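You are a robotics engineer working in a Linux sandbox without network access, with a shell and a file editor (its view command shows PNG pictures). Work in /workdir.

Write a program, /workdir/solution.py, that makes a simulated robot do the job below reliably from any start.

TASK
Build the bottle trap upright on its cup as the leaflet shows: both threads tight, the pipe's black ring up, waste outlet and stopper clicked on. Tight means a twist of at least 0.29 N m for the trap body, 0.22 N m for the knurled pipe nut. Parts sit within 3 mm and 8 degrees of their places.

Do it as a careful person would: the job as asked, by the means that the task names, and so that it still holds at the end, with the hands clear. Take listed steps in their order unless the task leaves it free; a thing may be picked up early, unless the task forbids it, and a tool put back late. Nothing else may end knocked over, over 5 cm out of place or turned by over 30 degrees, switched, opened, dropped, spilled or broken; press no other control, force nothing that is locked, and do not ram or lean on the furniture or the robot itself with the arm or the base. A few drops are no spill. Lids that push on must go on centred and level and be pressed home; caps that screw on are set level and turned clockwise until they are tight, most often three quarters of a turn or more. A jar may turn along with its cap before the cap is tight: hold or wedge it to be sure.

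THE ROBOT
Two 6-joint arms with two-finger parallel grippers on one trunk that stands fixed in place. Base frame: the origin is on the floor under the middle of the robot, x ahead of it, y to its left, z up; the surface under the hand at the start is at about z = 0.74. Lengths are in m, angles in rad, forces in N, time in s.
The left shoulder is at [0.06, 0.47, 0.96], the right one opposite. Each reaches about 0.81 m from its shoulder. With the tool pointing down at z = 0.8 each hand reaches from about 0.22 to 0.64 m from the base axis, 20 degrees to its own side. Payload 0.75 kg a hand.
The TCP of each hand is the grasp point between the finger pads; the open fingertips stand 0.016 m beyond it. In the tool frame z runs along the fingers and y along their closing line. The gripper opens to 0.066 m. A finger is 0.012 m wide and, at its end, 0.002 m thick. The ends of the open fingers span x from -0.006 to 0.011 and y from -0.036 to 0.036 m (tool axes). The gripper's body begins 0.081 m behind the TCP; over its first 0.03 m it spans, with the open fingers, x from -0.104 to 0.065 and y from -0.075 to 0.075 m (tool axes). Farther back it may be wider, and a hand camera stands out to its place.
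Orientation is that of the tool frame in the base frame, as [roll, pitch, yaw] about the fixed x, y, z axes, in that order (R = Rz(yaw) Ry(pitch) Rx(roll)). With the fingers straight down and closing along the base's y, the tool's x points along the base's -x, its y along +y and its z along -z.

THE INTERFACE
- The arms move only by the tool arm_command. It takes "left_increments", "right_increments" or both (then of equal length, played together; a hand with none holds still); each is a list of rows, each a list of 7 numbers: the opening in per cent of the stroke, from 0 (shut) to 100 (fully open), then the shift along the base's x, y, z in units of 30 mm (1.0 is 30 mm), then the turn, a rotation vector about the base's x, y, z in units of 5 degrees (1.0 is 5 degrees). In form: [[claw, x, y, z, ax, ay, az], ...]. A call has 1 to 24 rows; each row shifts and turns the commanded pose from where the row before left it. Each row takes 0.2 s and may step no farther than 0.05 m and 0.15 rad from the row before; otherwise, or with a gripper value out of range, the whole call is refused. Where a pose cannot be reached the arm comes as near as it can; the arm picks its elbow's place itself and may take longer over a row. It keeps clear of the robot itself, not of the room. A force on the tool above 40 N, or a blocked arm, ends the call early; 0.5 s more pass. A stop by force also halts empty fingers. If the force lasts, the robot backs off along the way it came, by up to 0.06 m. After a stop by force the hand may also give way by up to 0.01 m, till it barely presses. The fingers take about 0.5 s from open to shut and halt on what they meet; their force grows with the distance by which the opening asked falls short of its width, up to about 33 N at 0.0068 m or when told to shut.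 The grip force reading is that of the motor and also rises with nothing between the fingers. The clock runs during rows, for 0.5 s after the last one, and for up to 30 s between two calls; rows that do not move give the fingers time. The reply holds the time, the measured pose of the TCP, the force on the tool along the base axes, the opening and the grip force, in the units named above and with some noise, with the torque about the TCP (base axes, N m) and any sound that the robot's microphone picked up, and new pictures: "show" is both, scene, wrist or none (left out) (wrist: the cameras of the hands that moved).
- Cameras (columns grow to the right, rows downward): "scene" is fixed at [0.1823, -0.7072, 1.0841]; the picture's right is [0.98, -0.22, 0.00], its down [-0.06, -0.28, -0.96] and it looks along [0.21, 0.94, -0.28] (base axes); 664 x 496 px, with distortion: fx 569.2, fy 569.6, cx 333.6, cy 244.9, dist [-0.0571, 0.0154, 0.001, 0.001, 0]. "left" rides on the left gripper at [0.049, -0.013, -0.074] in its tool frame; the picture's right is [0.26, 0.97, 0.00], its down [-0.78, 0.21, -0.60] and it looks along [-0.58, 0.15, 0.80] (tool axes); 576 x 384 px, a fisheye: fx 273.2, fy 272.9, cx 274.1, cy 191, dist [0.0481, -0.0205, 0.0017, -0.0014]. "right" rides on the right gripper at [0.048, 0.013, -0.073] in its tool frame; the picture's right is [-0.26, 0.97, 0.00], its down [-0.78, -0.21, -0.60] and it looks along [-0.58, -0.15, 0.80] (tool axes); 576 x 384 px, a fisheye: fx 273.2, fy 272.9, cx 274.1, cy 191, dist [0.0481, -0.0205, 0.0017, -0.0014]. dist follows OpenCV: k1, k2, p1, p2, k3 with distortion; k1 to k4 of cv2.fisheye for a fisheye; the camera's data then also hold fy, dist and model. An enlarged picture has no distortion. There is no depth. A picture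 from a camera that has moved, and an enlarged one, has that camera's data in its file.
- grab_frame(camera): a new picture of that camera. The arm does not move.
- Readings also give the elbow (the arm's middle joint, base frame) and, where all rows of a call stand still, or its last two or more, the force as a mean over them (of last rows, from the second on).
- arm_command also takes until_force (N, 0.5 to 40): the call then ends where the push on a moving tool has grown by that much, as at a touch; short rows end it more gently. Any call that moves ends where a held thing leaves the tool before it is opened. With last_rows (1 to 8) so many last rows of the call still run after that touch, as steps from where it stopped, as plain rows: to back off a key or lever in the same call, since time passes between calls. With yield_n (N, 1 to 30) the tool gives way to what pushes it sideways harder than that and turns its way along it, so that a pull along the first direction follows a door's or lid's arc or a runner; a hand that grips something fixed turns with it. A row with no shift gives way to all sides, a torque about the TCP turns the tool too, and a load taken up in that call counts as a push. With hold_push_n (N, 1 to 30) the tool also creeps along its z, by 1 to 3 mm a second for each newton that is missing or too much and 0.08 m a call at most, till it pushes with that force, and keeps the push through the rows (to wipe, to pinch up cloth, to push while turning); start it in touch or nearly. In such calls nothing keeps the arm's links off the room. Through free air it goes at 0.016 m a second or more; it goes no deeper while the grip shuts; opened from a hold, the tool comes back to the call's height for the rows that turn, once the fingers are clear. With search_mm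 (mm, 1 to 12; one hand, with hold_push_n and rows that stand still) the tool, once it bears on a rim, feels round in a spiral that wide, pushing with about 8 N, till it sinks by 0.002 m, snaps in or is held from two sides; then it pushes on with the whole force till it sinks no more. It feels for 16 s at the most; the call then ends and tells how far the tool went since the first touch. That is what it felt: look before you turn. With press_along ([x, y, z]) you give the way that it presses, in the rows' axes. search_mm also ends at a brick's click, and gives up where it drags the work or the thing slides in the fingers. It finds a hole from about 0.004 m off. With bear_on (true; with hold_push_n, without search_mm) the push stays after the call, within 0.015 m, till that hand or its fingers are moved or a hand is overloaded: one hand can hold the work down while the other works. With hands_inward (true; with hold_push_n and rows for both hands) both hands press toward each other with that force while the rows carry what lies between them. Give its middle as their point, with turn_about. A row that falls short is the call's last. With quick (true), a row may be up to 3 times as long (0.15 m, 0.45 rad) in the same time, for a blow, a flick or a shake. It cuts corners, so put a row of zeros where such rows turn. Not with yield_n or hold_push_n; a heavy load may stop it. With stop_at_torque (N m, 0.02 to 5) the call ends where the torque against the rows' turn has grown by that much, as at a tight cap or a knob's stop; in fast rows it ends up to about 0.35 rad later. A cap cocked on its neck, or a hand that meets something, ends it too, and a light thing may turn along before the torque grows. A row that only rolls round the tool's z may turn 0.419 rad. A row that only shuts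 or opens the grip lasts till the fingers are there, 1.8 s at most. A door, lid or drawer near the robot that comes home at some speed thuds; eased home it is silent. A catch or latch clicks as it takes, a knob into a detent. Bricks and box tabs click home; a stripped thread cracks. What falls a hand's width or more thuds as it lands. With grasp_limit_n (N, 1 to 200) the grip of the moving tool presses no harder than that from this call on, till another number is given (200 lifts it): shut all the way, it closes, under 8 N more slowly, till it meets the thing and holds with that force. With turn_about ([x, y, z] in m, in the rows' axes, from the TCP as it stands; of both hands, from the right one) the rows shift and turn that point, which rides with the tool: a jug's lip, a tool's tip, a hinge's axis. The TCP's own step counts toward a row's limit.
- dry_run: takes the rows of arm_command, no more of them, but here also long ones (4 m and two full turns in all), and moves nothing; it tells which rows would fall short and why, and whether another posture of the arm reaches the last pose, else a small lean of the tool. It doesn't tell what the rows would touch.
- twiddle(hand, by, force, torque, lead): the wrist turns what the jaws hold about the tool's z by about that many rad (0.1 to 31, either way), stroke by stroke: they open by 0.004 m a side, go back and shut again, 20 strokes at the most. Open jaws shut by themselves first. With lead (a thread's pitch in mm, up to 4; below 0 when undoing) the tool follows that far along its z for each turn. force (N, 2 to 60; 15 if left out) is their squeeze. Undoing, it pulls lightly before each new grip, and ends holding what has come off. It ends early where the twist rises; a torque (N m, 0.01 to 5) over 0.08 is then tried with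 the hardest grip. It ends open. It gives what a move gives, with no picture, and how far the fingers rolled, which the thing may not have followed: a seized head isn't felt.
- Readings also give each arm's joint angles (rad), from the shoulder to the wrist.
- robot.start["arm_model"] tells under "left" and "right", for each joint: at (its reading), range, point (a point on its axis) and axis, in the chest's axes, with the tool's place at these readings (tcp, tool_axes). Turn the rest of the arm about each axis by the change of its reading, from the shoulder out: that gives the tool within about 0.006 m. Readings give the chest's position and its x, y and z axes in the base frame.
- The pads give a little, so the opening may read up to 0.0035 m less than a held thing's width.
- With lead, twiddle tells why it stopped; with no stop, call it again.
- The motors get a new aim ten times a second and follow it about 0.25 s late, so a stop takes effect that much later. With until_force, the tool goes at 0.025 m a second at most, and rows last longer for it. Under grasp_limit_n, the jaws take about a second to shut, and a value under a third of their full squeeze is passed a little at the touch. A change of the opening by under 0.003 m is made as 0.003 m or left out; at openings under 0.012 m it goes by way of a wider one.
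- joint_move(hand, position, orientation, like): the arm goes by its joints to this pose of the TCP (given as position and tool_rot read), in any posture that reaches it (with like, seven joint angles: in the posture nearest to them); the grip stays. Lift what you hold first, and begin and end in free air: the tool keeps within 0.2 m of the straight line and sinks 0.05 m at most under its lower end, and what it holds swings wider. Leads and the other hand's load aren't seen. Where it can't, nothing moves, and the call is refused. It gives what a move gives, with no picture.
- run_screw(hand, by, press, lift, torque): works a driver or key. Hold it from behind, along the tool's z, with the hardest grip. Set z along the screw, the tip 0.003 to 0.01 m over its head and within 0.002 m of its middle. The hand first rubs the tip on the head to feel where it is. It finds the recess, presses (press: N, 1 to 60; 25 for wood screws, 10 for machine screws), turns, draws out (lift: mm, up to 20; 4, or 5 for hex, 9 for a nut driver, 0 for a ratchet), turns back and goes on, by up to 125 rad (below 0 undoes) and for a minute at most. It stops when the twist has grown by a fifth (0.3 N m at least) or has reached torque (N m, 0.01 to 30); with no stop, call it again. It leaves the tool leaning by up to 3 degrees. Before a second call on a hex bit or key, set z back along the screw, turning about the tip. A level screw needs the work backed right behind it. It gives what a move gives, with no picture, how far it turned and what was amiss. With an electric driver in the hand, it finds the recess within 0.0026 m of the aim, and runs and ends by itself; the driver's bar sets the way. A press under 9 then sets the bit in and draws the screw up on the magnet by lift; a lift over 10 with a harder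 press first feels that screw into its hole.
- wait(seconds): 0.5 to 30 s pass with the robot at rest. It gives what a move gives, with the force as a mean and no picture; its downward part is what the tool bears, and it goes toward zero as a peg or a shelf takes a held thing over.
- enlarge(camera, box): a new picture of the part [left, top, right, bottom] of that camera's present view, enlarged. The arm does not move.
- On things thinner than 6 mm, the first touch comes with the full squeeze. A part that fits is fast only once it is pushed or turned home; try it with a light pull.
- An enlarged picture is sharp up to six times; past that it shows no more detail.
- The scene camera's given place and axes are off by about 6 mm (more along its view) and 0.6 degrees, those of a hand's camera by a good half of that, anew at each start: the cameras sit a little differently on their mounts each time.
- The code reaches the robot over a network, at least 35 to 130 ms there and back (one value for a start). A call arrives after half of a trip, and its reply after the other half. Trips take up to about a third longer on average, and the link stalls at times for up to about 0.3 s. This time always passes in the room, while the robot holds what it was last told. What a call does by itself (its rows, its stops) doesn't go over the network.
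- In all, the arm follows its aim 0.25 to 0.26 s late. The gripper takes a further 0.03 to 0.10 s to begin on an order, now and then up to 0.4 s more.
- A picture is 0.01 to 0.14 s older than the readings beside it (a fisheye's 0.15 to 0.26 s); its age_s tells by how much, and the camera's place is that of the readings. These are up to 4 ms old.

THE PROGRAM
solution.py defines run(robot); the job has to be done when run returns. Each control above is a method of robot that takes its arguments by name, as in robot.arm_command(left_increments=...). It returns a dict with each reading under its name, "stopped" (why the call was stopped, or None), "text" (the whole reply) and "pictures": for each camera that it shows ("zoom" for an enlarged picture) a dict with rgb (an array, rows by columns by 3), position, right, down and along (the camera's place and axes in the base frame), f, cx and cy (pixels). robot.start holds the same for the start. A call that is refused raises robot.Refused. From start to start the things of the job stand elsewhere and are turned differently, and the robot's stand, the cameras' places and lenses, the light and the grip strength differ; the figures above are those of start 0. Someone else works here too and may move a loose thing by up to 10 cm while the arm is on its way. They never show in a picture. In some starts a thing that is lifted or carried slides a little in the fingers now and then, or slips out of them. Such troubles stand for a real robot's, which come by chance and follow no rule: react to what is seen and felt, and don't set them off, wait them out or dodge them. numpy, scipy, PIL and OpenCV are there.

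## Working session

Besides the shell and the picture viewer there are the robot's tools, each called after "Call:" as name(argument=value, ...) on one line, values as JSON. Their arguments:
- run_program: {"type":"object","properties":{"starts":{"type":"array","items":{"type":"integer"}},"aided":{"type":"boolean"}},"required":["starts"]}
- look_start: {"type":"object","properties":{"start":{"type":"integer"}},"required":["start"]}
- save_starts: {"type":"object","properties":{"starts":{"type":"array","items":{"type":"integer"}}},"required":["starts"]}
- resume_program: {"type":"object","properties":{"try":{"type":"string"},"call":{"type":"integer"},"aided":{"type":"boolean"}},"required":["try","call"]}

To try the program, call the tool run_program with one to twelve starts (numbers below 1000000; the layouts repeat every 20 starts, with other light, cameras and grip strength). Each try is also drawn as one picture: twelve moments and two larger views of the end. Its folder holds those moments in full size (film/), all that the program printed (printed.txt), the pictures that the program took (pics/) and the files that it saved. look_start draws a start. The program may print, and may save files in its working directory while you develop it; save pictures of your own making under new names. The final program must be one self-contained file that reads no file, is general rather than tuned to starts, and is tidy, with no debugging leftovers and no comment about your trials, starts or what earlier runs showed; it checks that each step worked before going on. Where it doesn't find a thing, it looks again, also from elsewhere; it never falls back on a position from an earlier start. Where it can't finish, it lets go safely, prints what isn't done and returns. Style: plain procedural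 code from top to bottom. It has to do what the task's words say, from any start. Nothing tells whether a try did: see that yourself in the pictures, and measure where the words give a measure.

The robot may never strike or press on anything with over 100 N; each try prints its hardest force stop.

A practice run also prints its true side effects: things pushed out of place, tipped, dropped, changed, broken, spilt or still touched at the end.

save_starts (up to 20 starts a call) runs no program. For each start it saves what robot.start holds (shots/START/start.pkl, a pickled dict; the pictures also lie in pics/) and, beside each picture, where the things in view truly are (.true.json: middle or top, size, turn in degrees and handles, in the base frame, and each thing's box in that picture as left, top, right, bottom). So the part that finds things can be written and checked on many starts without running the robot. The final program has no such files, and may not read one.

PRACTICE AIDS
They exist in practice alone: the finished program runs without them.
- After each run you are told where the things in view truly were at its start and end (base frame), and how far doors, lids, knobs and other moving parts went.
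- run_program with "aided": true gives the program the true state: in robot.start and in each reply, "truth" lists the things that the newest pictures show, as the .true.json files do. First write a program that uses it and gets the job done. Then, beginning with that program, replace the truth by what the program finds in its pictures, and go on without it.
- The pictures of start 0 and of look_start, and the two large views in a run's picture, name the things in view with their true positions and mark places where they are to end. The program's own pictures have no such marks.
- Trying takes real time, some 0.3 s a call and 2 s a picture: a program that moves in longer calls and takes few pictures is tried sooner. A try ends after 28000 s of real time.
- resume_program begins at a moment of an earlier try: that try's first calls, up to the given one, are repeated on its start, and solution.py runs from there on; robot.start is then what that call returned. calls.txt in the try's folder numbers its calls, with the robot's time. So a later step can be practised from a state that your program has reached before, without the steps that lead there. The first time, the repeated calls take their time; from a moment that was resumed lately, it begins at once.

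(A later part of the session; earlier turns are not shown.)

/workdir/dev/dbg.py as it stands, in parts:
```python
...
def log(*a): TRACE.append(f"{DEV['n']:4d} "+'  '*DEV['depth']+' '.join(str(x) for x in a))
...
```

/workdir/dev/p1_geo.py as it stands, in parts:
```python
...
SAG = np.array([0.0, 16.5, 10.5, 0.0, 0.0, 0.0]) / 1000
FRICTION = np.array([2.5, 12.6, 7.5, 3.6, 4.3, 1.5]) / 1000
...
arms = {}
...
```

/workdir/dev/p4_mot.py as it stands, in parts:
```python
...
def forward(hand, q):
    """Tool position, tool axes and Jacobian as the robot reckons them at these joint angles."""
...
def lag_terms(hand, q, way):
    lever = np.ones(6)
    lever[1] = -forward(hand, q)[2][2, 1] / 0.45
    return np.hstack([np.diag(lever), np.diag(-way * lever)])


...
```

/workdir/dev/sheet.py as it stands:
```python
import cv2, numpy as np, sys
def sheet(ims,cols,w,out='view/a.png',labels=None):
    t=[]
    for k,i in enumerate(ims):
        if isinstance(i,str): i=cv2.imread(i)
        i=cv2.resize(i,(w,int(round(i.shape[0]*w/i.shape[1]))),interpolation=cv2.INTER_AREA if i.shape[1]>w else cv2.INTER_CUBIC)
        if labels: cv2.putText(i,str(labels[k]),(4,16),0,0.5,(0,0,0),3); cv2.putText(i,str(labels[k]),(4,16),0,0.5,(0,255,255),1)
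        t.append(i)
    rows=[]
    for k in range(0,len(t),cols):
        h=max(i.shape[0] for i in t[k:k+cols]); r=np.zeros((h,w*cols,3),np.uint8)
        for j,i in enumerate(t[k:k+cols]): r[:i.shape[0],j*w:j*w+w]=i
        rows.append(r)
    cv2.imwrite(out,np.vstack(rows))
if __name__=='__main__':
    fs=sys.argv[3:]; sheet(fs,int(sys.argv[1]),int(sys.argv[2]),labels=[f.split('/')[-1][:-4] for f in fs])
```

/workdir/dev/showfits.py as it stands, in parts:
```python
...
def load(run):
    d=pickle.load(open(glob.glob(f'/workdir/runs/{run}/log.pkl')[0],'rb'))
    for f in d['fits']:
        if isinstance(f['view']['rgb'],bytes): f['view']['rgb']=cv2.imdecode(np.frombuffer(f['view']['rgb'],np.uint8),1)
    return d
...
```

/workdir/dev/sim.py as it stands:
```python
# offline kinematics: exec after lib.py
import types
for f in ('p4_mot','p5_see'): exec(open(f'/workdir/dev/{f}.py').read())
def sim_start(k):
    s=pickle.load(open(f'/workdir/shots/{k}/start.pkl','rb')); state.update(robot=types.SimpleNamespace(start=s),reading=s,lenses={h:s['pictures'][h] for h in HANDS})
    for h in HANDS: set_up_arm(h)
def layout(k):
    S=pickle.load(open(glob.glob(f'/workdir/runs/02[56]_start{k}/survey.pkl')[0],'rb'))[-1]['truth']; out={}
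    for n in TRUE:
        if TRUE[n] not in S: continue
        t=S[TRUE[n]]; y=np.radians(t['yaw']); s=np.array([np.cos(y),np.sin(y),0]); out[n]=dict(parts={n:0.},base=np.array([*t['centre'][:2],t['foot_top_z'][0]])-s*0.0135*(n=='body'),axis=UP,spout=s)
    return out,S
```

View /workdir/runs/029_start5/film.png

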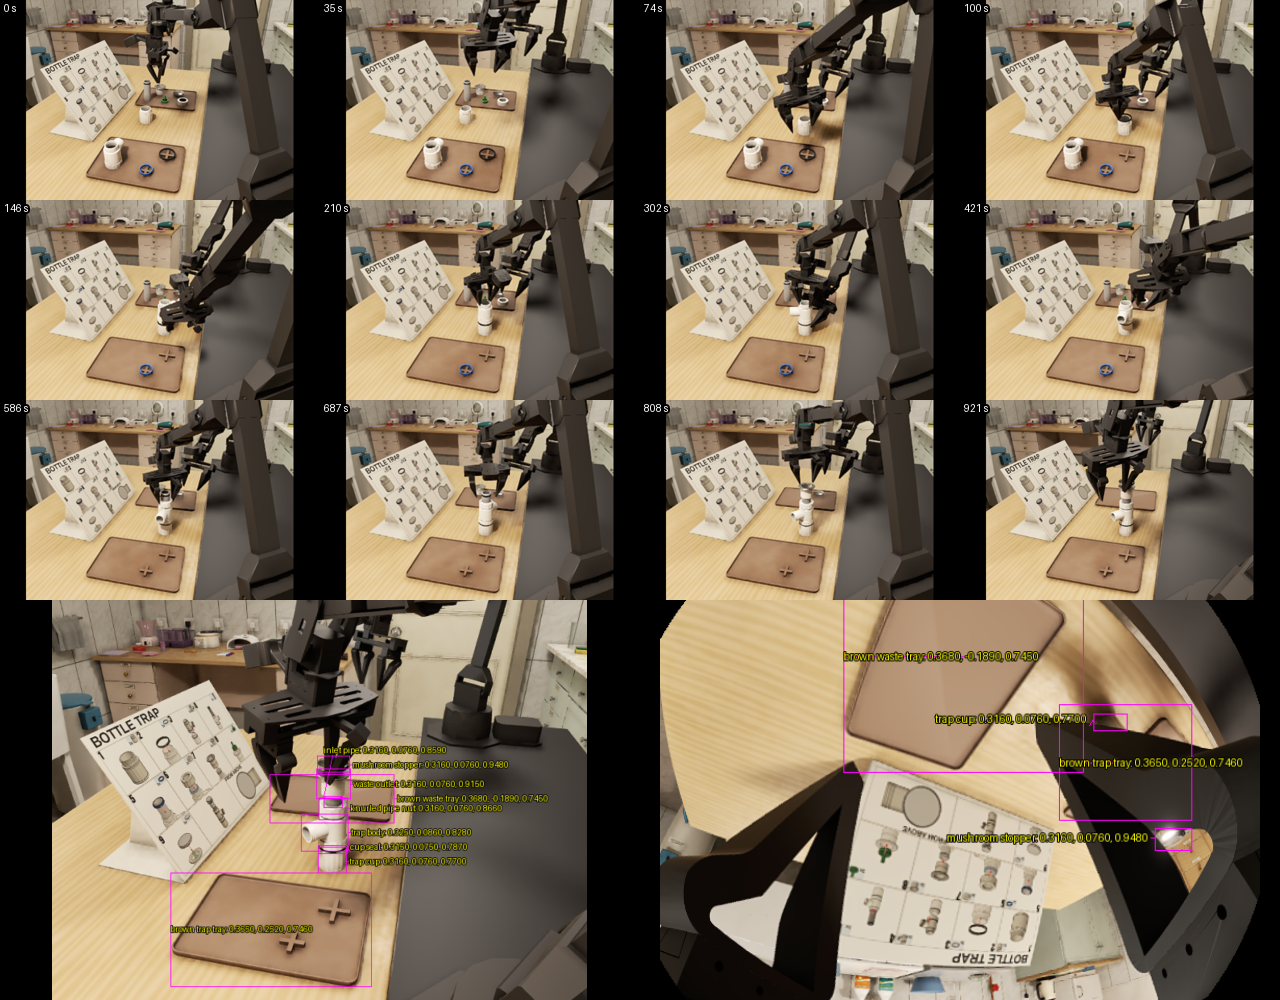

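```bash
cd /workdir; grep -E "step |< tighten|< free_roll|find_spout|EXC|TEXT|STOP|^ *[0-9]+ > |< turns_left|< seated|< inspect" runs/029_start5/trace.txt | grep -v "> find_spout" | cut -c1-175
```

```text
   1 > calibrate_mount(left) t=0.8 real=1
   3 > calibrate_mount(right) t=1.8 real=3
   4 > survey() t=1.8 real=5
  39 > shift_trap(()) t=36.4 real=91
  57 > add(seal) t=66.5 real=131
 101     < inspect ([ 0.1  0.1 44.9], {seal})
 102   < seated True
 102 > add(body) t=113.4 real=218
 126     < inspect ([-0.  -0.4 54.5], {body})
 127   < seated True
 127 > screw(body) t=145.7 real=279
 129       < inspect ([-0.7 -1.7 54.8], {body})
 129     < turns_left 15.0686
 140       < inspect ([-0.8 -0.9 52.4], {body})
 140     < turns_left 7.4238
 155       < inspect ([-0.7 -1.  50.9], {body})
 155     < turns_left 2.8990
 168       < inspect ([-0.6 -1.3 49.8], {body})
 168     < turns_left -0.7090
 169     < find_spout 1.3800
 178     < free_roll 0.7000
 184     step left tcp=[317.8  72.9 873. ] lag=[  7. -10.   8.  -2.   0.   7.] F=[0.1, -1.3, 12.5] M=[0.19, 0.14, 0.09] gap=0.0394 grip=33.1
 185     step left tcp=[317.9  72.8 873. ] lag=[  7. -10.   9.  -2.  -2.  11.] F=[-0.5, -1.9, 11.8] M=[0.14, 0.09, 0.05] gap=0.0394 grip=32.7
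 186     step left tcp=[317.9  72.8 872.9] lag=[  6. -10.   8.  -2.  -2.  10.] F=[0.2, -1.2, 13.5] M=[0.23, 0.24, 0.08] gap=0.0394 grip=33.5
 187     step left tcp=[318.   72.7 872.8] lag=[  6. -10.   9.  -2.  -4.  12.] F=[2.2, -2.2, 13.0] M=[0.19, 0.24, 0.07] gap=0.0394 grip=32.7
 188     step left tcp=[317.9  72.8 872.8] lag=[  7. -10.  10.  -2.  -3.  15.] F=[-0.5, -1.2, 9.5] M=[-0.05, 0.09, 0.1] gap=0.0394 grip=32.8
 189     step left tcp=[317.9  72.7 872.8] lag=[  6. -10.   9.  -2.  -3.  10.] F=[-0.5, 0.9, 6.8] M=[-0.18, 0.0, 0.11] gap=0.0394 grip=33.2
 190     step left tcp=[318.   72.7 872.8] lag=[  6. -10.   9.  -2.  -4.  16.] F=[-0.9, 1.2, 6.6] M=[-0.16, 0.03, 0.07] gap=0.0394 grip=32.8
 191     step left tcp=[318.   72.6 872.7] lag=[  6. -10.  10.  -2.  -5.  12.] F=[1.4, -2.0, 11.2] M=[0.23, 0.26, 0.06] gap=0.0394 grip=33.0
 192     step left tcp=[318.   72.6 872.8] lag=[  6. -10.   9.  -2.  -4.  17.] F=[-0.7, 1.1, 6.8] M=[-0.18, -0.07, 0.1] gap=0.0394 grip=32.5
 200     step left tcp=[318.   73.7 873.3] lag=[  5. -12.  12.  -0.  -5.  11.] F=[-1.7, 0.7, 6.3] M=[-0.23, -0.12, 0.09] gap=0.0387 grip=32.7
 201     step left tcp=[318.   73.6 873.2] lag=[  5. -12.  12.  -2.  -5.  19.] F=[-1.3, 1.3, 6.6] M=[-0.24, -0.07, 0.11] gap=0.0387 grip=32.7
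 202     step left tcp=[318.   73.7 873.1] lag=[  5. -11.  12.  -2.  -4.  17.] F=[-1.2, 1.4, 7.1] M=[-0.19, -0.07, 0.12] gap=0.0387 grip=33.5
 203     step left tcp=[318.   73.7 873.1] lag=[  6. -11.  12.  -3.  -5.  18.] F=[-1.5, 1.5, 7.8] M=[-0.21, -0.06, 0.12] gap=0.0387 grip=32.9
 204     step left tcp=[318.   73.6 873.1] lag=[  6. -11.  12.  -3.  -5.  13.] F=[-2.0, 1.9, 7.3] M=[-0.25, -0.1, 0.14] gap=0.0387 grip=32.9
 205     step left tcp=[318.2  73.5 873.2] lag=[  6. -11.  11.  -4.  -5.  17.] F=[-0.6, 1.0, 6.9] M=[-0.2, 0.01, 0.1] gap=0.0387 grip=32.8
 206     step left tcp=[318.2  73.4 873.1] lag=[  5. -10.  10.  -2.  -3.  10.] F=[-0.8, 0.9, 6.2] M=[-0.27, -0.29, 0.1] gap=0.0387 grip=32.9
 207     step left tcp=[318.3  73.4 873. ] lag=[  5. -10.  10.  -2.  -4.  16.] F=[1.0, -3.0, 11.6] M=[0.26, 0.25, 0.1] gap=0.0387 grip=33.3
 208     step left tcp=[318.3  73.3 873. ] lag=[  6. -10.  10.  -3.  -5.  17.] F=[-0.9, 0.8, 7.2] M=[-0.12, 0.02, 0.12] gap=0.0387 grip=32.7
 214   < tighten 0.1400
 214 > screw(body) t=320.3 real=586
 219       < inspect ([-0.8 -2.1 50.3], {body})
 219     < turns_left 1.0719
 228       < inspect ([-0.6 -1.5 48.9], {body})
 228     < turns_left -3.5351
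 229     < find_spout 3.9000
 240     < find_spout 1.5600
 250     < free_roll 0.7000
 258     step left tcp=[314.5  71.2 872.1] lag=[  4. -11.  14.   0.  -5.  46.] F=[1.9, -3.5, 6.6] M=[0.14, 0.18, 0.4] gap=0.0389 grip=32.6
 259     step left tcp=[314.5  71.  871.8] lag=[  4. -10.  13.  -0.  -5.  56.] F=[-1.6, -0.2, 6.8] M=[-0.1, 0.07, 0.41] gap=0.0389 grip=32.9
 265   < tighten 0.4100
 265 > shift_trap((pipe, nut)) t=415.0 real=753
 265 > add(pipe) t=415.0 real=753
 300     < inspect ([-0.5  1.3 68.1], {pipe})
 301   < seated True
 301 > add(washer) t=458.8 real=818
 327     < inspect ([  0.2   0.2 126.6], {washer})
 328   < seated True
 328 > add(nut) t=490.6 real=867
 355     < inspect ([ -0.1   0.  122.8], {nut})
 356   < seated True
 356 > screw(nut) t=526.4 real=928
 359       < inspect ([ -0.3  -0.2 122.8], {nut})
 359     < turns_left 21.8162
 370       < inspect ([  0.4   0.8 120.7], {nut})
 370     < turns_left 14.9356
 384       < inspect ([  0.3   0.6 118.9], {nut})
 384     < turns_left 9.4632
 400       < inspect ([  0.2   0.7 117.1], {nut})
 400     < turns_left 3.8165
 415       < inspect ([  0.3   0.7 116.7], {nut})
 415     < turns_left 2.3748
 428       < inspect ([  0.2   0.6 116.7], {nut})
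 428     < turns_left 2.3795
 429     < find_spout 1.3800
 438     < free_roll 0.7000
 446     step left tcp=[312.7  73.3 877.8] lag=[  5. -29.  43.  -0. -19.  37.] F=[-0.7, 0.6, 9.0] M=[0.02, 0.0, 0.28] gap=0.049 grip=33.2
 447     step left tcp=[312.7  73.3 877.7] lag=[  4. -29.  43.  -0. -19.  43.] F=[0.8, -0.6, 9.7] M=[-0.02, 0.15, 0.3] gap=0.049 grip=33.1
 448     step left tcp=[312.7  73.2 877.8] lag=[  5. -29.  43.  -0. -19.  43.] F=[0.1, -0.5, 11.3] M=[0.1, 0.26, 0.36] gap=0.049 grip=32.9
 454   < tighten 0.3600
 454 > add(outlet) t=747.3 real=1353
 492     < inspect ([  0.3   0.2 155.7], {outlet})
 493   < seated True
 493 > press(outlet) t=802.0 real=1429
 500   step left tcp=[316.1  71.5 950.7] lag=[  6. -34.  47.  -2. -20.   7.] F=[3.0, -3.8, 13.2] M=[0.16, 0.09, 0.01] gap=0.045 grip=0.3
 501   step left tcp=[316.   71.4 950.7] lag=[  6. -41.  42.  -2. -20.   4.] F=[0.5, -1.1, 16.5] M=[0.12, 0.02, 0.02] gap=0.045 grip=0.0
 502   step left tcp=[315.7  71.8 950.6] lag=[  6. -51.  41.  -2. -23.   6.] F=[2.2, -2.7, 18.9] M=[0.1, 0.11, 0.03] gap=0.045 grip=0.0
 503   TEXT ['heard: snap']
 503   step left tcp=[316.   72.2 949.8] lag=[  5. -56.  36.  -3. -22.   6.] F=[-0.7, 0.7, 20.3] M=[-0.01, -0.11, -0.01] gap=0.045 grip=0.7
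 504 > add(sieve) t=819.3 real=1465
 531     < inspect ([  0.3   0.3 172.9], {sieve})
 532   < seated True
 532 > add(stopper) t=854.5 real=1520
 560     < inspect ([ -0.3   0.  200.3], {stopper})
 561   < seated True
 561 > press(stopper) t=894.5 real=1576
 570   step left tcp=[315.5  70.3 973.2] lag=[  9. -33.  45.  -1. -15.   5.] F=[-1.2, 2.2, 7.6] M=[-0.05, -0.16, -0.02] gap=0.0125 grip=0.5
 571   step left tcp=[315.5  70.3 973.1] lag=[  9. -39.  39.  -1. -14.   5.] F=[-0.2, 3.0, 12.9] M=[-0.03, -0.08, -0.03] gap=0.0125 grip=0.2
 572   step left tcp=[315.5  70.4 972.9] lag=[  8. -46.  34.  -1. -14.   5.] F=[0.2, -2.2, 18.4] M=[0.15, 0.05, 0.02] gap=0.0125 grip=0.2
 573   TEXT ['heard: snap']
 573   step left tcp=[315.9  70.  972.1] lag=[  9. -53.  31.  -2. -19.   5.] F=[0.0, -0.2, 22.7] M=[0.1, -0.14, 0.01] gap=0.0125 grip=0.1
 574 > clear_hands() t=914.4 real=1609
```

```bash
cd /workdir; cat > dev/yaws.py <<'E'
import pickle,sys,glob
d=pickle.load(open(glob.glob(f'/workdir/runs/{sys.argv[1]}/log.pkl')[0],'rb')); lo,hi=map(int,sys.argv[2].split('-')); last=None
for l in d['log']:
    t={x['name']:x for x in l['r'].get('truth') or []}
    if lo<=l['n']<=hi and t:
        s=' '.join(f"{n.split()[-1]} yaw {t[n]['yaw']} z {t[n]['foot_top_z'][0]} tilt {t[n]['tilt']}|" for n in ('trap cup','trap body','knurled pipe nut') if n in t and (n!='knurled pipe nut' or t[n]['foot_top_z'][0]>0.8))
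        if s!=last: print(l['n'],s)
        last=s
E
python3 dev/yaws.py 029_start5 127-460; awk '$1>=169 && $1<=184' runs/029_start5/trace.txt | cut -c1-190
```

```text
127 cup yaw -128.0 z 0.74 tilt 0| body yaw -118.0 z 0.796 tilt 0|
135 cup yaw -129.0 z 0.74 tilt 0| body yaw 80.0 z 0.795 tilt 0|
136 cup yaw -130.0 z 0.74 tilt 0| body yaw -89.0 z 0.794 tilt 0|
137 cup yaw -130.0 z 0.74 tilt 0| body yaw -90.0 z 0.794 tilt 0|
150 cup yaw -132.0 z 0.74 tilt 0| body yaw 107.0 z 0.793 tilt 0|
151 cup yaw -136.0 z 0.74 tilt 0| body yaw -63.0 z 0.792 tilt 0|
164 cup yaw -137.0 z 0.74 tilt 0| body yaw 136.0 z 0.791 tilt 0|
165 cup yaw -137.0 z 0.74 tilt 0| body yaw 62.0 z 0.791 tilt 0|
179 cup yaw -138.0 z 0.74 tilt 0| body yaw 62.0 z 0.791 tilt 0|
184 cup yaw -138.0 z 0.74 tilt 0| body yaw 58.0 z 0.791 tilt 0|
185 cup yaw -138.0 z 0.74 tilt 0| body yaw 54.0 z 0.791 tilt 0|
186 cup yaw -138.0 z 0.74 tilt 0| body yaw 50.0 z 0.791 tilt 0|
187 cup yaw -138.0 z 0.74 tilt 0| body yaw 46.0 z 0.791 tilt 0|
188 cup yaw -138.0 z 0.74 tilt 0| body yaw 42.0 z 0.791 tilt 0|
189 cup yaw -138.0 z 0.74 tilt 0| body yaw 38.0 z 0.791 tilt 0|
190 cup yaw -138.0 z 0.74 tilt 0| body yaw 34.0 z 0.791 tilt 0|
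191 cup yaw -138.0 z 0.74 tilt 0| body yaw 30.0 z 0.791 tilt 0|
192 cup yaw -138.0 z 0.74 tilt 0| body yaw 26.0 z 0.791 tilt 0|
200 cup yaw -138.0 z 0.74 tilt 0| body yaw 23.0 z 0.791 tilt 0|
201 cup yaw -138.0 z 0.74 tilt 0| body yaw 19.0 z 0.791 tilt 0|
202 cup yaw -138.0 z 0.74 tilt 0| body yaw 15.0 z 0.791 tilt 0|
203 cup yaw -138.0 z 0.74 tilt 0| body yaw 11.0 z 0.791 tilt 0|
204 cup yaw -138.0 z 0.74 tilt 0| body yaw 7.0 z 0.791 tilt 0|
205 cup yaw -138.0 z 0.74 tilt 0| body yaw 3.0 z 0.791 tilt 0|
206 cup yaw -138.0 z 0.74 tilt 0| body yaw -1.0 z 0.791 tilt 0|
207 cup yaw -138.0 z 0.74 tilt 0| body yaw -5.0 z 0.791 tilt 0|
208 cup yaw -138.0 z 0.74 tilt 0| body yaw -9.0 z 0.791 tilt 0|
225 cup yaw -151.0 z 0.74 tilt 0| body yaw -138.0 z 0.79 tilt 0|
236 cup yaw 74.0 z 0.74 tilt 0| body yaw 87.0 z 0.79 tilt 0|
250 cup yaw 75.0 z 0.74 tilt 1| body yaw 88.0 z 0.789 tilt 1|
251 cup yaw 75.0 z 0.741 tilt 1| body yaw 88.0 z 0.79 tilt 1|
257 cup yaw 75.0 z 0.741 tilt 1| body yaw 87.0 z 0.791 tilt 1|
258 cup yaw 75.0 z 0.74 tilt 1| body yaw 86.0 z 0.79 tilt 1|
259 cup yaw 75.0 z 0.74 tilt 1| body yaw 86.0 z 0.789 tilt 1|
261 cup yaw 75.0 z 0.74 tilt 1| body yaw 86.0 z 0.79 tilt 1|
263 cup yaw 74.0 z 0.74 tilt 1| body yaw 86.0 z 0.79 tilt 1|
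264 cup yaw 74.0 z 0.74 tilt 0| body yaw 86.0 z 0.79 tilt 0|
295 cup yaw 74.0 z 0.74 tilt 1| body yaw 86.0 z 0.79 tilt 1|
296 cup yaw 74.0 z 0.74 tilt 0| body yaw 86.0 z 0.79 tilt 0|
340 cup yaw 74.0 z 0.74 tilt 0| body yaw 86.0 z 0.79 tilt 0| nut yaw -78.0 z 0.926 tilt 0|
344 cup yaw 74.0 z 0.74 tilt 0| body yaw 86.0 z 0.79 tilt 0| nut yaw -78.0 z 0.897 tilt 0|
346 cup yaw 74.0 z 0.74 tilt 0| body yaw 86.0 z 0.79 tilt 0| nut yaw -78.0 z 0.896 tilt 0|
347 cup yaw 74.0 z 0.74 tilt 0| body yaw 86.0 z 0.79 tilt 0| nut yaw -77.0 z 0.885 tilt 0|
350 cup yaw 74.0 z 0.74 tilt 0| body yaw 86.0 z 0.79 tilt 0| nut yaw -77.0 z 0.864 tilt 0|
351 cup yaw 74.0 z 0.74 tilt 0| body yaw 85.0 z 0.79 tilt 0| nut yaw -77.0 z 0.862 tilt 0|
365 cup yaw 73.0 z 0.74 tilt 0| body yaw 85.0 z 0.79 tilt 0| nut yaw 121.0 z 0.861 tilt 0|
366 cup yaw 72.0 z 0.74 tilt 0| body yaw 83.0 z 0.79 tilt 0| nut yaw -49.0 z 0.86 tilt 0|
379 cup yaw 72.0 z 0.74 tilt 0| body yaw 83.0 z 0.79 tilt 0| nut yaw 150.0 z 0.859 tilt 0|
380 cup yaw 70.0 z 0.74 tilt 0| body yaw 82.0 z 0.79 tilt 0| nut yaw -20.0 z 0.858 tilt 0|
382 cup yaw 70.0 z 0.74 tilt 0| body yaw 81.0 z 0.79 tilt 0| nut yaw -20.0 z 0.858 tilt 0|
394 cup yaw 70.0 z 0.74 tilt 0| body yaw 82.0 z 0.79 tilt 0| nut yaw -20.0 z 0.858 tilt 0|
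395 cup yaw 70.0 z 0.74 tilt 0| body yaw 81.0 z 0.79 tilt 0| nut yaw 178.0 z 0.857 tilt 0|
396 cup yaw 66.0 z 0.74 tilt 0| body yaw 77.0 z 0.79 tilt 0| nut yaw 8.0 z 0.856 tilt 0|
411 cup yaw -1.0 z 0.74 tilt 0| body yaw 9.0 z 0.79 tilt 0| nut yaw -151.0 z 0.856 tilt 0|
412 cup yaw -121.0 z 0.74 tilt 0| body yaw -110.0 z 0.79 tilt 0| nut yaw 89.0 z 0.856 tilt 0|
424 cup yaw 80.0 z 0.74 tilt 0| body yaw 90.0 z 0.79 tilt 0| nut yaw -71.0 z 0.856 tilt 0|
425 cup yaw 36.0 z 0.74 tilt 0| body yaw 47.0 z 0.79 tilt 0| nut yaw -115.0 z 0.856 tilt 0|
438 cup yaw 37.0 z 0.74 tilt 0| body yaw 47.0 z 0.79 tilt 0| nut yaw -114.0 z 0.856 tilt 0|
446 cup yaw 37.0 z 0.74 tilt 0| body yaw 47.0 z 0.79 tilt 0| nut yaw -116.0 z 0.856 tilt 0|
447 cup yaw 37.0 z 0.74 tilt 0| body yaw 47.0 z 0.79 tilt 0| nut yaw -117.0 z 0.856 tilt 0|
448 cup yaw 37.0 z 0.74 tilt 0| body yaw 46.0 z 0.79 tilt 0| nut yaw -118.0 z 0.856 tilt 0|
453 cup yaw 38.0 z 0.74 tilt 0| body yaw 47.0 z 0.79 tilt 0| nut yaw -117.0 z 0.856 tilt 0|
 169     fit cup+body base [317.6  70.7 741.7] moved [-0.9 -2.1  1.7] axis [-0.4 -0.7] m 0.65 [cup [320.  73. 740.] yaw -137.0 tilt 0 @169]
 169     > find_spout({}, {body}, ()) t=247.2 real=419
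 169     < find_spout 1.3800
 169   > tighten(body) t=247.2 real=419
 170     left -> [315.8  75.5 964.1] rows 8 err [-0.9  0.  -0.4] q [ 57.  25.  74.  -1.  84. -71.] F [0.5, -0.7, -2.4]
 170     > hold_cup() t=250.4 real=422
 171       right -> [265.  -39.2 846.2] rows 9 err [-0.5 -0.6 -2.1] q [ 64.  23. 131.   2. -35.  -1.] F [1.2, 0.2, 3.4]
 172       fit cup+body base [316.6  71.7 740.9] moved [-1.9 -1.1  0.9] axis [-0.5 -0.9] m 0.66 [cup [320.  73. 740.] yaw -137.0 tilt 0 @172]
 173       left -> [ 316.    74.2 1044.3] rows 7 err [-0.6  0.5 -0.8] q [ 57.  25.  58.  -1.  99. -71.] F [-3.5, 4.6, -3.0]
 174       left -> [ 300.1  299.1 1025.7] rows 15 err [ 0.1 -0.9  5.7] q [ 35. -19. 117.  -1.  71.  -3.] F [2.8, -2.3, 2.0]
 175       right -> [292.6  18.6 812. ] rows 5 err [ 1.6 -1.1 -0.5] q [ 64.  35. 116.   3. -33.  -1.] F [-1.7, -4.4, 1.9]
 176       fit cup+body base [317.1  73.  740.3] moved [ 1.4  1.  -0.3] axis [-0.4 -1.1] m 0.67 [cup [320.  73. 740.] yaw -137.0 tilt 0 @176]
 177       right -> [312.   63.9 784.9] rows 10 err [-0.6 -0.5 -0.5] q [ 64.  44. 103.   2. -29.  -1.] F [-2.6, -3.9, 1.2]
 178       grip 0.0 right tcp=[311.9  64.  785. ] lag=[ -2.  18.  10. -13.   5.   7.] F=[0.1, 0.2, -0.3] M=[0.04, 0.02, 0.01] gap=0.0515 grip=33.2
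 178     > free_roll(body) t=267.0 real=440
 178     < free_roll 0.7000
 178     > grip_top(body, 0.7000) t=267.0 real=440
 179       left -> [316.7  74.3 883.9] rows 15 err [-0.1  1.2 -6. ] q [ 57.  29.  83.  -1.  69. -43.] F [-3.2, 5.1, 0.0]
 180       fit cup+body base [316.4  72.9 742.3] moved [-0.3 -0.3  2.1] axis [0.2 0.3] m 0.54 [cup [319.  73. 740.] yaw -138.0 tilt 0 @180]
 181       left -> [316.1  74.9 873.2] rows 3 err [-0.8  1.4 -0.3] q [ 57.  29.  85.  -1.  67. -43.] F [-0.2, -0.2, 1.9]
 182       left -> [317.6  73.1 873.2] rows 2 err [ 0.7 -0.3 -0.4] q [ 57.  29.  84.  -1.  67. -43.] F [-2.5, 4.4, -0.3]
 183       grip 0.0 left tcp=[317.6  73.  873.1] lag=[ 6.  8. 18. -1. -1.  0.] F=[0.9, -1.6, 0.4] M=[0.12, 0.14, -0.01] gap=0.0394 grip=32.8
 183     < grip_top array
 184     step left tcp=[317.8  72.9 873. ] lag=[  7. -10.   8.  -2.   0.   7.] F=[0.1, -1.3, 12.5] M=[0.19, 0.14, 0.09] gap=0.0394 grip=33.1
```

```bash
cd /workdir; python3 - <<'E'
import pickle,numpy as np
np.set_printoptions(precision=1,suppress=True,linewidth=200)
d=pickle.load(open('runs/029_start5/log.pkl','rb'))
for m in d['moves']:
    if m['hand']=='left' and 250<m['n']<400: print(m['n'],len(m['path']),'err',m['err']*1e3,'lag',(m['now']-m['cmd'])*1e3,'q',np.degrees(m['now']).round(),'pathmin/max q5',np.degrees([m['path'][:,4].min(),m['path'][:,4].max()]).round(), 'q3',np.degrees([m['path'][:,2].max()]).round())
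print(np.degrees(d['arms']['left']['range']))
E
```

```text
251 15 err [-1.7 -0.1 -5.9] lag [ 3.1 -3.4 27.2 -3.7 -3.8  5. ] q [ 57.  29.  83.  -1.  69. -43.] pathmin/max q5 [65. 70.] q3 [117.]
253 3 err [ 0.   1.  -1.6] lag [ 7.3 -1.4 11.3 -3.7  4.1  0.4] q [ 57.  30.  84.  -1.  67. -43.] pathmin/max q5 [67. 69.] q3 [84.]
254 2 err [-0.4  0.1 -2.2] lag [ 4.7 19.1 30.  -1.1 -5.5 -1. ] q [ 57.  30.  84.  -1.  67. -43.] pathmin/max q5 [67. 67.] q3 [84.]
255 2 err [-0.  -0.1 -1.6] lag [  4.2  17.4  31.2  -1.8 -10.8   0.2] q [ 57.  29.  84.  -1.  67. -43.] pathmin/max q5 [67. 67.] q3 [84.]
256 2 err [ 0.1 -0.3 -1.1] lag [  4.3  18.   30.1  -1.7 -10.    0.5] q [ 57.  29.  84.  -1.  67. -43.] pathmin/max q5 [67. 67.] q3 [84.]
262 3 err [-0.1 -0.4 -3.2] lag [ 5.3 27.  23.2 -2.8 -1.8  0.5] q [ 57.  29.  83.  -1.  70. -44.] pathmin/max q5 [67. 70.] q3 [84.]
263 7 err [0.1 0.1 0.4] lag [ 4.5 22.5 27.2 -3.1 -4.1 -4.3] q [ 57.  24.  73.  -1.  83. -45.] pathmin/max q5 [70. 83.] q3 [82.]
266 10 err [ 0.2 -0.2  3.9] lag [  7.5   4.8   9.6 -35.2  11.2  37.6] q [ 57.  -8. 140.  -3.  17.  -1.] pathmin/max q5 [16. 81.] q3 [140.]
268 7 err [-1.5 -1.7  3.4] lag [10.7  0.9 17.6 -9.7 11.9 12.5] q [ 58. -26. 139.  -2.  35.  -1.] pathmin/max q5 [18. 35.] q3 [141.]
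269 8 err [-0.7 -1.5 -3.2] lag [ 6.8 -8.7 26.8  2.  -1.7 -0.1] q [ 35. -19. 118.   0.  70.  -4.] pathmin/max q5 [37. 70.] q3 [139.]
304 9 err [ 1.8  1.1 -0.4] lag [ 2.1 -8.7 26.1  0.7  1.5 -5.4] q [ 30.   4. 121.  -1.  55.  -3.] pathmin/max q5 [55. 69.] q3 [122.]
306 5 err [ 1.1  0.3 -1.5] lag [ 0.8 -4.2 14.2 -5.5 -4.9  3.6] q [ 31.  14. 125.  -1.  42.  -3.] pathmin/max q5 [42. 54.] q3 [125.]
308 7 err [-0.4 -0.4 -1. ] lag [ 6.2 -1.7 11.7 -1.4 -0.3 -1.6] q [ 31.  20. 126.  -1.  35.  -3.] pathmin/max q5 [35. 41.] q3 [126.]
311 4 err [-0.3  0.4 -1.6] lag [ 0.4 15.7 20.  -0.9  1.2 -1.1] q [ 31.  17. 125.  -1.  39.  -3.] pathmin/max q5 [35. 39.] q3 [126.]
314 24 err [-2.1  0.1 -1.9] lag [ 4.9 -6.4 32.9 -2.3 -7.9  5.9] q [55. 27. 74. -1. 80. -3.] pathmin/max q5 [40. 81.] q3 [125.]
317 4 err [-0.1 -0.3 -0.8] lag [ 7.  -1.1 14.5 -0.7  0.2  1.9] q [55. 27. 76. -0. 78. -3.] pathmin/max q5 [78. 80.] q3 [76.]
320 5 err [0.4 0.5 0.2] lag [ 3.2 -2.9 16.2 -0.4  0.5  0.7] q [55. 28. 76. -0. 77. -3.] pathmin/max q5 [77. 78.] q3 [76.]
324 5 err [-0.4 -0.2 -2.2] lag [ 7.7 22.4 32.1 -0.6 -8.3 -1.5] q [55. 26. 70. -0. 86. -3.] pathmin/max q5 [78. 86.] q3 [76.]
325 10 err [ 1.5 -1.5  5.6] lag [  7.    9.4   6.6 -14.6   9.2  22.5] q [ 57. -14. 135.  -2.  28.  -2.] pathmin/max q5 [27. 84.] q3 [135.]
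361 40 err [-1.2  1.5 -6. ] lag [ 3.8 -6.9 21.7  2.9 -5.4 -4.3] q [ 56.  28.  81.  -0.  72. 162.] pathmin/max q5 [28. 79.] q3 [135.]
363 4 err [ 0.3 -0.2 -0.9] lag [-0.1 -3.1 17.7  2.5 -3.2  1.7] q [ 57.  29.  82.  -1.  69. 162.] pathmin/max q5 [69. 71.] q3 [83.]
369 3 err [-0.3  0.2 -3.2] lag [ 2.3 21.9 32.5  2.1 -9.1  0.8] q [  57.   29.   81.   -1.   71. -170.] pathmin/max q5 [69. 72.] q3 [83.]
374 73 err [-1.9  1.7  0.7] lag [ 6.2 11.8 32.2  0.5 -8.9 -5.9] q [ 57.  27.  81.  -1.  72. 163.] pathmin/max q5 [72. 73.] q3 [81.]
376 6 err [-1.1  1.6 -0.7] lag [  5.1 -10.7  31.5  -1.1 -10.    1.3] q [ 57.  29.  83.  -1.  69. 163.] pathmin/max q5 [69. 72.] q3 [82.]
377 2 err [-0.3  0.5  0.3] lag [  5.  -11.   45.2  -1.9 -16.4  -0.4] q [ 57.  29.  83.  -1.  69. 163.] pathmin/max q5 [69. 69.] q3 [83.]
383 3 err [-0.5  0.6 -0.8] lag [  2.6  12.4  48.9   0.8 -19.6  -0.1] q [  57.   29.   82.   -1.   71. -169.] pathmin/max q5 [69. 72.] q3 [82.]
388 72 err [-0.2 -2.4  4. ] lag [  7.8   5.7  44.9  -0.4 -16.2  -8.1] q [ 57.  27.  81.  -1.  72. 163.] pathmin/max q5 [72. 73.] q3 [81.]
390 6 err [-2.   1.7 -1.8] lag [  9.1 -12.1  38.6  -2.  -11.9   4. ] q [ 57.  29.  83.  -1.  69. 163.] pathmin/max q5 [69. 71.] q3 [83.]
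391 2 err [-1.5  0.7 -1.6] lag [ 10.5  -1.2  52.4  -2.4 -16.4   1.2] q [ 57.  29.  83.  -1.  68. 164.] pathmin/max q5 [69. 69.] q3 [83.]
392 2 err [-1.3  0.4 -1.5] lag [ 10.2  -1.9  53.2  -2.2 -21.4  -0. ] q [ 57.  29.  83.  -1.  68. 164.] pathmin/max q5 [68. 69.] q3 [83.]
393 2 err [-1.1  0.1 -1.3] lag [ 10.1  -2.   53.3  -2.1 -22.9  -0.9] q [ 57.  29.  83.  -1.  68. 164.] pathmin/max q5 [68. 69.] q3 [83.]
399 3 err [-1.   0.9 -2.2] lag [  5.8  10.1  54.8  -0.5 -21.6   0.1] q [  57.   29.   82.   -1.   71. -168.] pathmin/max q5 [69. 71.] q3 [83.]
[[-175.  175.]
 [-104.   70.]
 [   2.  178.]
 [-175.  175.]
 [-105.  126.]
 [-175.  175.]]
```

```bash
cd /workdir; cat > dev/drift.py <<'E'
exec(open('/workdir/dev/lib.py').read()); exec(open('/workdir/dev/sim.py').read())
np.set_printoptions(precision=1,suppress=True,linewidth=200)
run=sys.argv[1]; hand=sys.argv[2]; lo,hi=map(int,sys.argv[3].split('-'))
d=pickle.load(open(f'/workdir/runs/{run}/log.pkl','rb')); arms.update(d['arms'])
for m in d['moves']:
    if m['hand']!=hand or not lo<=m['n']<=hi: continue
    path=list(m['path']); mark,way=m['begin'],np.zeros(6)
    for q,ahead in zip(path,path[1:]+path[-1:]):
        moving=np.abs(ahead-mark)>0.001; mark,way=np.where(moving,q,mark),np.where(moving,np.sign(ahead-mark),way)
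    if not (way[1:3]!=0).all() or len(path)<5: continue
    exp=lag_terms(hand,m['now'],way)@np.r_[SAG,FRICTION]; dq=m['now']-m['cmd']-exp
    print(m['n'],len(path),(forward(hand,m['now'])[2]@dq)*1e3,'roll',round(np.degrees(m['now'][5])))
E
python3 dev/drift.py 029_start5 left 100-570 | awk '{printf "%s | ", $0; if (NR%2==0) print ""}'
```

```text
104 13 [ 1.4 -0.8  1.6  2.  -1.2 -1. ] roll -2 | 106 5 [ 0.8 -1.3  0.1  1.   0.1 -2.9] roll -3 | 
108 8 [ 1.4 -0.3  0.8  1.6  3.7  1.8] roll -3 | 113 19 [-0.  -0.3  0.3  0.7 -1.7 -1.8] roll -3 | 
119 7 [ 0.5 -0.2 -0.3 -2.7 -1.5 -0.3] roll -3 | 123 5 [-0.3 -0.2  0.4 -0.  -0.9 -2.6] roll -3 | 
124 10 [ 1.9 -0.9  2.7 -3.1 -2.4  8.8] roll 0 | 131 40 [-0.9 -1.5  1.8 -3.9  1.4  1.1] roll 162 | 
133 5 [ 0.3 -1.3  1.8 -1.1 -2.3 -2. ] roll 162 | 144 73 [-1.1 -0.3  0.6 -4.9  1.4 -5.8] roll 163 | 
158 68 [  0.3  -3.1   5.1 -16.1 -12.   -8. ] roll 163 | 160 5 [-3.1 -0.1  1.7 -2.8  0.5 -3.5] roll 163 | 
170 8 [-2.9  0.3  1.4 -1.6 -0.6 -8. ] roll -71 | 173 7 [-2.8  1.1  0.9  0.1 -2.2 -8.8] roll -71 | 
174 15 [ -2.    0.2   2.5   1.1  -9.6 -11. ] roll -3 | 179 15 [-3.6 -0.4  1.   1.   1.5 -4.4] roll -43 | 
198 5 [-2.3  0.8  0.4 -1.4 -2.2 -5.3] roll -43 | 212 7 [-3.   0.1  1.4 -2.8 -3.4 -8.1] roll -78 | 
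215 7 [-2.8  0.6  1.4  0.4 -3.2 -5.4] roll -78 | 216 17 [ -1.9   0.9   3.1   0.3  -9.2 -11.3] roll -3 | 
221 35 [-2.5  1.3  1.3  1.5  3.4 -0.1] roll 164 | 233 5 [-1.8  2.3 -0.   2.6 -1.4 -5. ] roll 163 | 
241 8 [-2.4  1.2  0.1  1.2  1.5 -5.6] roll 22 | 242 7 [-2.5  1.8  0.3  1.5  0.8 -5.5] roll 22 | 
243 13 [-3.1  0.4  2.4 -5.  -2.9 -6.6] roll -3 | 251 15 [-3.5  0.6  1.   1.9  1.  -2.2] roll -43 | 
263 7 [-2.5  1.1  1.1  2.7 -1.8 -9.1] roll -45 | 266 10 [-2.2  1.4  3.2  1.  -9.8 -2.3] roll -1 | 
268 7 [-4.1  0.6  4.1 -2.9 -1.  -4.4] roll -1 | 269 8 [-3.3  1.1  0.3  1.6 -0.9 -6.1] roll -4 | 
304 9 [-1.   1.3  1.8 -1.1 -6.5 -5.3] roll -3 | 306 5 [-1.8  0.6  0.1  0.4 -6.2 -4.1] roll -3 | 
308 7 [-2.6 -0.2  0.  -1.3  0.4 -3.5] roll -3 | 314 24 [-4.8  0.2  0.7 -0.1  1.4 -2.8] roll -3 | 
320 5 [-3.7  0.6 -0.4  2.1  1.  -5.1] roll -3 | 324 5 [-3.4  0.7 -0.1  1.6  0.4 -6.8] roll -3 | 
325 10 [-2.2  0.6  2.8 -1.6 -6.6 -0.7] roll -2 | 361 40 [-3.2  1.5 -0.1 -5.1  4.1 -1.9] roll 162 | 
374 73 [-4.8  2.8  0.6 -4.4  1.9 -7.1] roll 163 | 376 6 [-4.1  3.2 -0.9 -1.8  1.7 -0.6] roll 163 | 
388 72 [ -4.    0.3   4.3 -17.3  -7.5 -11.3] roll 163 | 390 6 [-6.5  3.7 -2.2  1.9  3.  -2.2] roll 163 | 
404 72 [-6.   3.   1.1 -5.7 -2.8 -6.4] roll 163 | 406 6 [-4.3  2.8 -0.9  0.3 -3.2 -5.3] roll 163 | 
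418 59 [ -6.4   2.3   3.5 -11.5  -2.5  -6.4] roll 163 | 420 6 [-5.9  5.3 -0.4 -0.2 -2.1 -2.3] roll 163 | 
430 7 [-8.   4.9 -0.1 -1.7 -0.7 -6.8] roll -40 | 431 7 [-7.9  4.9 -0.4  3.3 -1.  -6.5] roll -40 | 
432 13 [-6.7  5.2  1.5 -2.4 -3.9 -4.8] roll -3 | 439 15 [-7.7  4.1  0.5 -0.4  2.  -1.9] roll -43 | 
452 7 [-7.4  4.9 -0.1  2.6 -0.  -8.1] roll -46 | 455 10 [-6.8  4.8  3.1 -3.5 -8.1 -2.2] roll -1 | 
457 7 [-8.9  5.5  2.2  0.6 -5.3  0.1] roll 0 | 458 7 [-8.1  3.9  0.6  1.  -4.2 -6.4] roll -5 | 
495 13 [-8.8  3.7  0.5 -2.2 -0.4 -4.7] roll -3 | 505 10 [-6.9  4.7  2.1 -5.7 -0.8  6.6] roll -1 | 
534 7 [-9.   3.9  3.8  0.6 -6.4 -1.5] roll 0 | 535 8 [-8.1  4.5  1.   0.8 -2.5 -6.8] roll -5 | 
563 13 [-7.5  4.   0.2  0.2  1.1 -2.7] roll -4 | 
```

```bash
cd /workdir; for k in 0 1; do echo == $k; awk '/> add\(pipe/{f=1} f' runs/029_start$k/trace.txt | awk '/> set_on/{f=1} f' | grep -v "> gauge\|> inspect\|> watch" | cut -c1-165 | awk '{print} /< seated/{exit}' | tail -24; done
```

```text
== 0
 237         fit cup+body base [327.   81.9 737.9] moved [ 5.8  1.8 -2.7] axis [-2.5  3. ] m 0.39 [cup [325.  79. 740.] yaw 138.0 tilt 0 @237]
 238         fit pipe base [318.5  83.8 809.4] moved [0. 0. 0.] axis [0. 0.] m 0.00 [pipe [325.  80. 809.] yaw -44.0 tilt 0 @238]
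 238         fit cup+body base [317.7  82.6 743.8] moved [-3.5  2.5  3.3] axis [-0.3  3.2] m 0.55 [cup [325.  79. 740.] yaw 138.0 tilt 0 @238]
 238       < gauge (None, {pipe})
 238     < inspect (None, {pipe})
 239         fit pipe base [319.5  81.5 819.2] moved [ 1.7 -3.3 -9.1] axis [1.2 1.6] m 0.59 [pipe [325.  80. 809.] yaw -44.0 tilt 0 @239]
 239         fit cup+body base [324.7  78.2 739.3] moved [ 3.5 -1.9 -1.2] axis [-1.9  3.6] m 0.40 [cup [325.  79. 740.] yaw 138.0 tilt 0 @239]
 240         fit pipe base [317.8  84.8 828.3] moved [0. 0. 0.] axis [0. 0.] m 0.00 [pipe [325.  80. 809.] yaw -44.0 tilt 0 @240]
 240         fit cup+body base [317.7  82.6 743.8] moved [-3.5  2.5  3.2] axis [-0.3  3.2] m 0.55 [cup [325.  79. 740.] yaw 138.0 tilt 0 @240]
 240       < gauge (None, {pipe})
 240     < inspect (None, {pipe})
 241         fit pipe base [320.8  83.6 844.5] moved [ 3.7 -2.1 -2.8] axis [-0.  -0.6] m 0.69 [pipe [325.  80. 809.] yaw -44.0 tilt 0 @241]
 241         fit cup+body base [324.   79.7 739.3] moved [ 2.8 -0.4 -1.2] axis [-1.1  3.3] m 0.42 [cup [325.  79. 740.] yaw 138.0 tilt 0 @241]
 242         fit pipe base [317.1  85.8 847.3] moved [0. 0. 0.] axis [0. 0.] m 0.00 [pipe [325.  80. 809.] yaw -44.0 tilt 0 @242]
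 242         fit cup+body base [317.8  82.1 743. ] moved [-3.4  2.   2.5] axis [-0.3  3.1] m 0.55 [cup [325.  79. 740.] yaw 138.0 tilt 0 @242]
 242       < gauge (None, {pipe})
 242     < inspect (None, {pipe})
 243         fit pipe base [320.5  82.9 863.3] moved [ 4.2 -3.9 -2.9] axis [0.7 0.8] m 0.70 [pipe [325.  80. 809.] yaw -44.0 tilt 0 @243]
 243         fit cup+body base [324.2  78.8 739.7] moved [ 3.  -1.3 -0.9] axis [-1.4  3.3] m 0.42 [cup [325.  79. 740.] yaw 138.0 tilt 0 @243]
 244         fit pipe base [321.2  74.  853.4] moved [  4.9 -12.8 -12.9] axis [-0.1 -0.3] m 0.00 [pipe [325.  80. 809.] yaw -44.0 tilt 0 @244]
 244         fit cup+body base [317.7  82.7 743.9] moved [-3.5  2.6  3.4] axis [-0.3  3.2] m 0.54 [cup [325.  79. 740.] yaw 138.0 tilt 0 @244]
 244       < gauge ([  0.9   1.7 122.6], {pipe})
 244     < inspect ([  0.9   1.7 122.6], {pipe})
 244   < seated False
== 1
 337     right -> [318.3 151.4 924. ] rows 3 err [ 0.1 -0.3  0.5] q [67. 41. 64.  0. 32. -4.] F [1.0, 1.2, -2.7]
 338       fit pipe base [320.5 156.1 869.7] moved [ 0.1  0.2 -0.4] axis [-0.2  0. ] m 0.88 [pipe [319. 152. 871.] yaw -80.0 tilt 0 @338]
 338       fit cup+body base [319.2 153.7 741.2] moved [-4.9  1.3  1.5] axis [-0. -0.] m 0.84 [cup [319. 152. 740.] yaw 131.0 tilt 0 @338]
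 339       fit pipe base [324.2 153.8 868.9] moved [ 3.8 -2.1 -1.2] axis [ 0.6 -0. ] m 0.85 [pipe [319. 152. 871.] yaw -80.0 tilt 0 @339]
 339       fit cup+body base [323.1 153.8 740.3] moved [-1.   1.5  0.5] axis [-2.5  3. ] m 0.57 [cup [319. 152. 740.] yaw 131.0 tilt 0 @339]
 339     < gauge ([  0.2  -0.2 131.1], {pipe})
 340     right -> [318.6 152.  913.1] rows 8 err [ 0.2  0.4 -0.3] q [67. 42. 65.  0. 31. -3.] F [0.2, 0.2, 0.6]
 341       fit pipe base [320.5 156.2 860.9] moved [-0.2 -0.3  2.1] axis [0.  0.4] m 0.85 [pipe [319. 153. 860.] yaw -80.0 tilt 0 @341]
 341       fit cup+body base [319.4 153.7 741.1] moved [-4.7  1.3  1.3] axis [ 0.  -0.1] m 0.86 [cup [319. 152. 740.] yaw 131.0 tilt 0 @341]
 342       fit pipe base [323.7 154.2 856.1] moved [ 3.  -2.2 -2.6] axis [0.8 0.4] m 0.83 [pipe [319. 152. 859.] yaw -80.0 tilt 0 @342]
 342       fit cup+body base [322.9 154.  740.2] moved [-1.2  1.6  0.4] axis [-2.3  3. ] m 0.53 [cup [319. 152. 740.] yaw 131.0 tilt 0 @342]
 342     < gauge ([ -0.1   1.1 119.9], {pipe})
 343     right -> [317.9 151.4 883.4] rows 8 err [-0.8  0.9  0.3] q [67. 44. 67.  0. 27. -4.] F [1.0, 1.3, 1.0]
 344     grip 0.066 right tcp=[318.2 150.7 882.1] lag=[-2. 23. 20.  1. -6. -0.] F=[0.3, 0.6, -1.4] M=[0.15, 0.01, -0.02] gap=0.0661 grip=0.1
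 345     right -> [305.6 119.1 919.3] rows 5 err [1.  1.  1.9] q [66. 35. 78. -0. 25. -3.] F [3.4, 7.1, -1.1]
 345   > seated(pipe) t=531.8 real=890
 346       right -> [256.8  -3.3 889.2] rows 8 err [-0.9  0.8 -1.6] q [ 66.  19. 105.   1.  28.  -4.] F [2.0, 5.9, -2.1]
 347         fit pipe base [322.  155.6 808.8] moved [ 1.  -0.8  0.3] axis [0.2 0.4] m 0.81 [pipe [319. 153. 809.] yaw -79.0 tilt 0 @347]
 347         fit cup+body base [330.6 154.8 739.3] moved [ 6.5  2.5 -0.5] axis [-2.8  3.8] m 0.35 [cup [319. 152. 740.] yaw 130.0 tilt 0 @347]
 348         fit pipe base [320.9 157.8 807.7] moved [-0.1  1.4 -0.8] axis [ 0.7 -0.7] m 0.81 [pipe [319. 153. 809.] yaw -79.0 tilt 0 @348]
 348         fit cup+body base [323.6 153.3 740.1] moved [-0.5  0.9  0.4] axis [-2.5  3.2] m 0.54 [cup [319. 152. 740.] yaw 130.0 tilt 0 @348]
 348       < gauge ([-2.   3.1 69.7], {pipe})
 348     < inspect ([-2.   3.1 69.7], {pipe})
 348   < seated False
```

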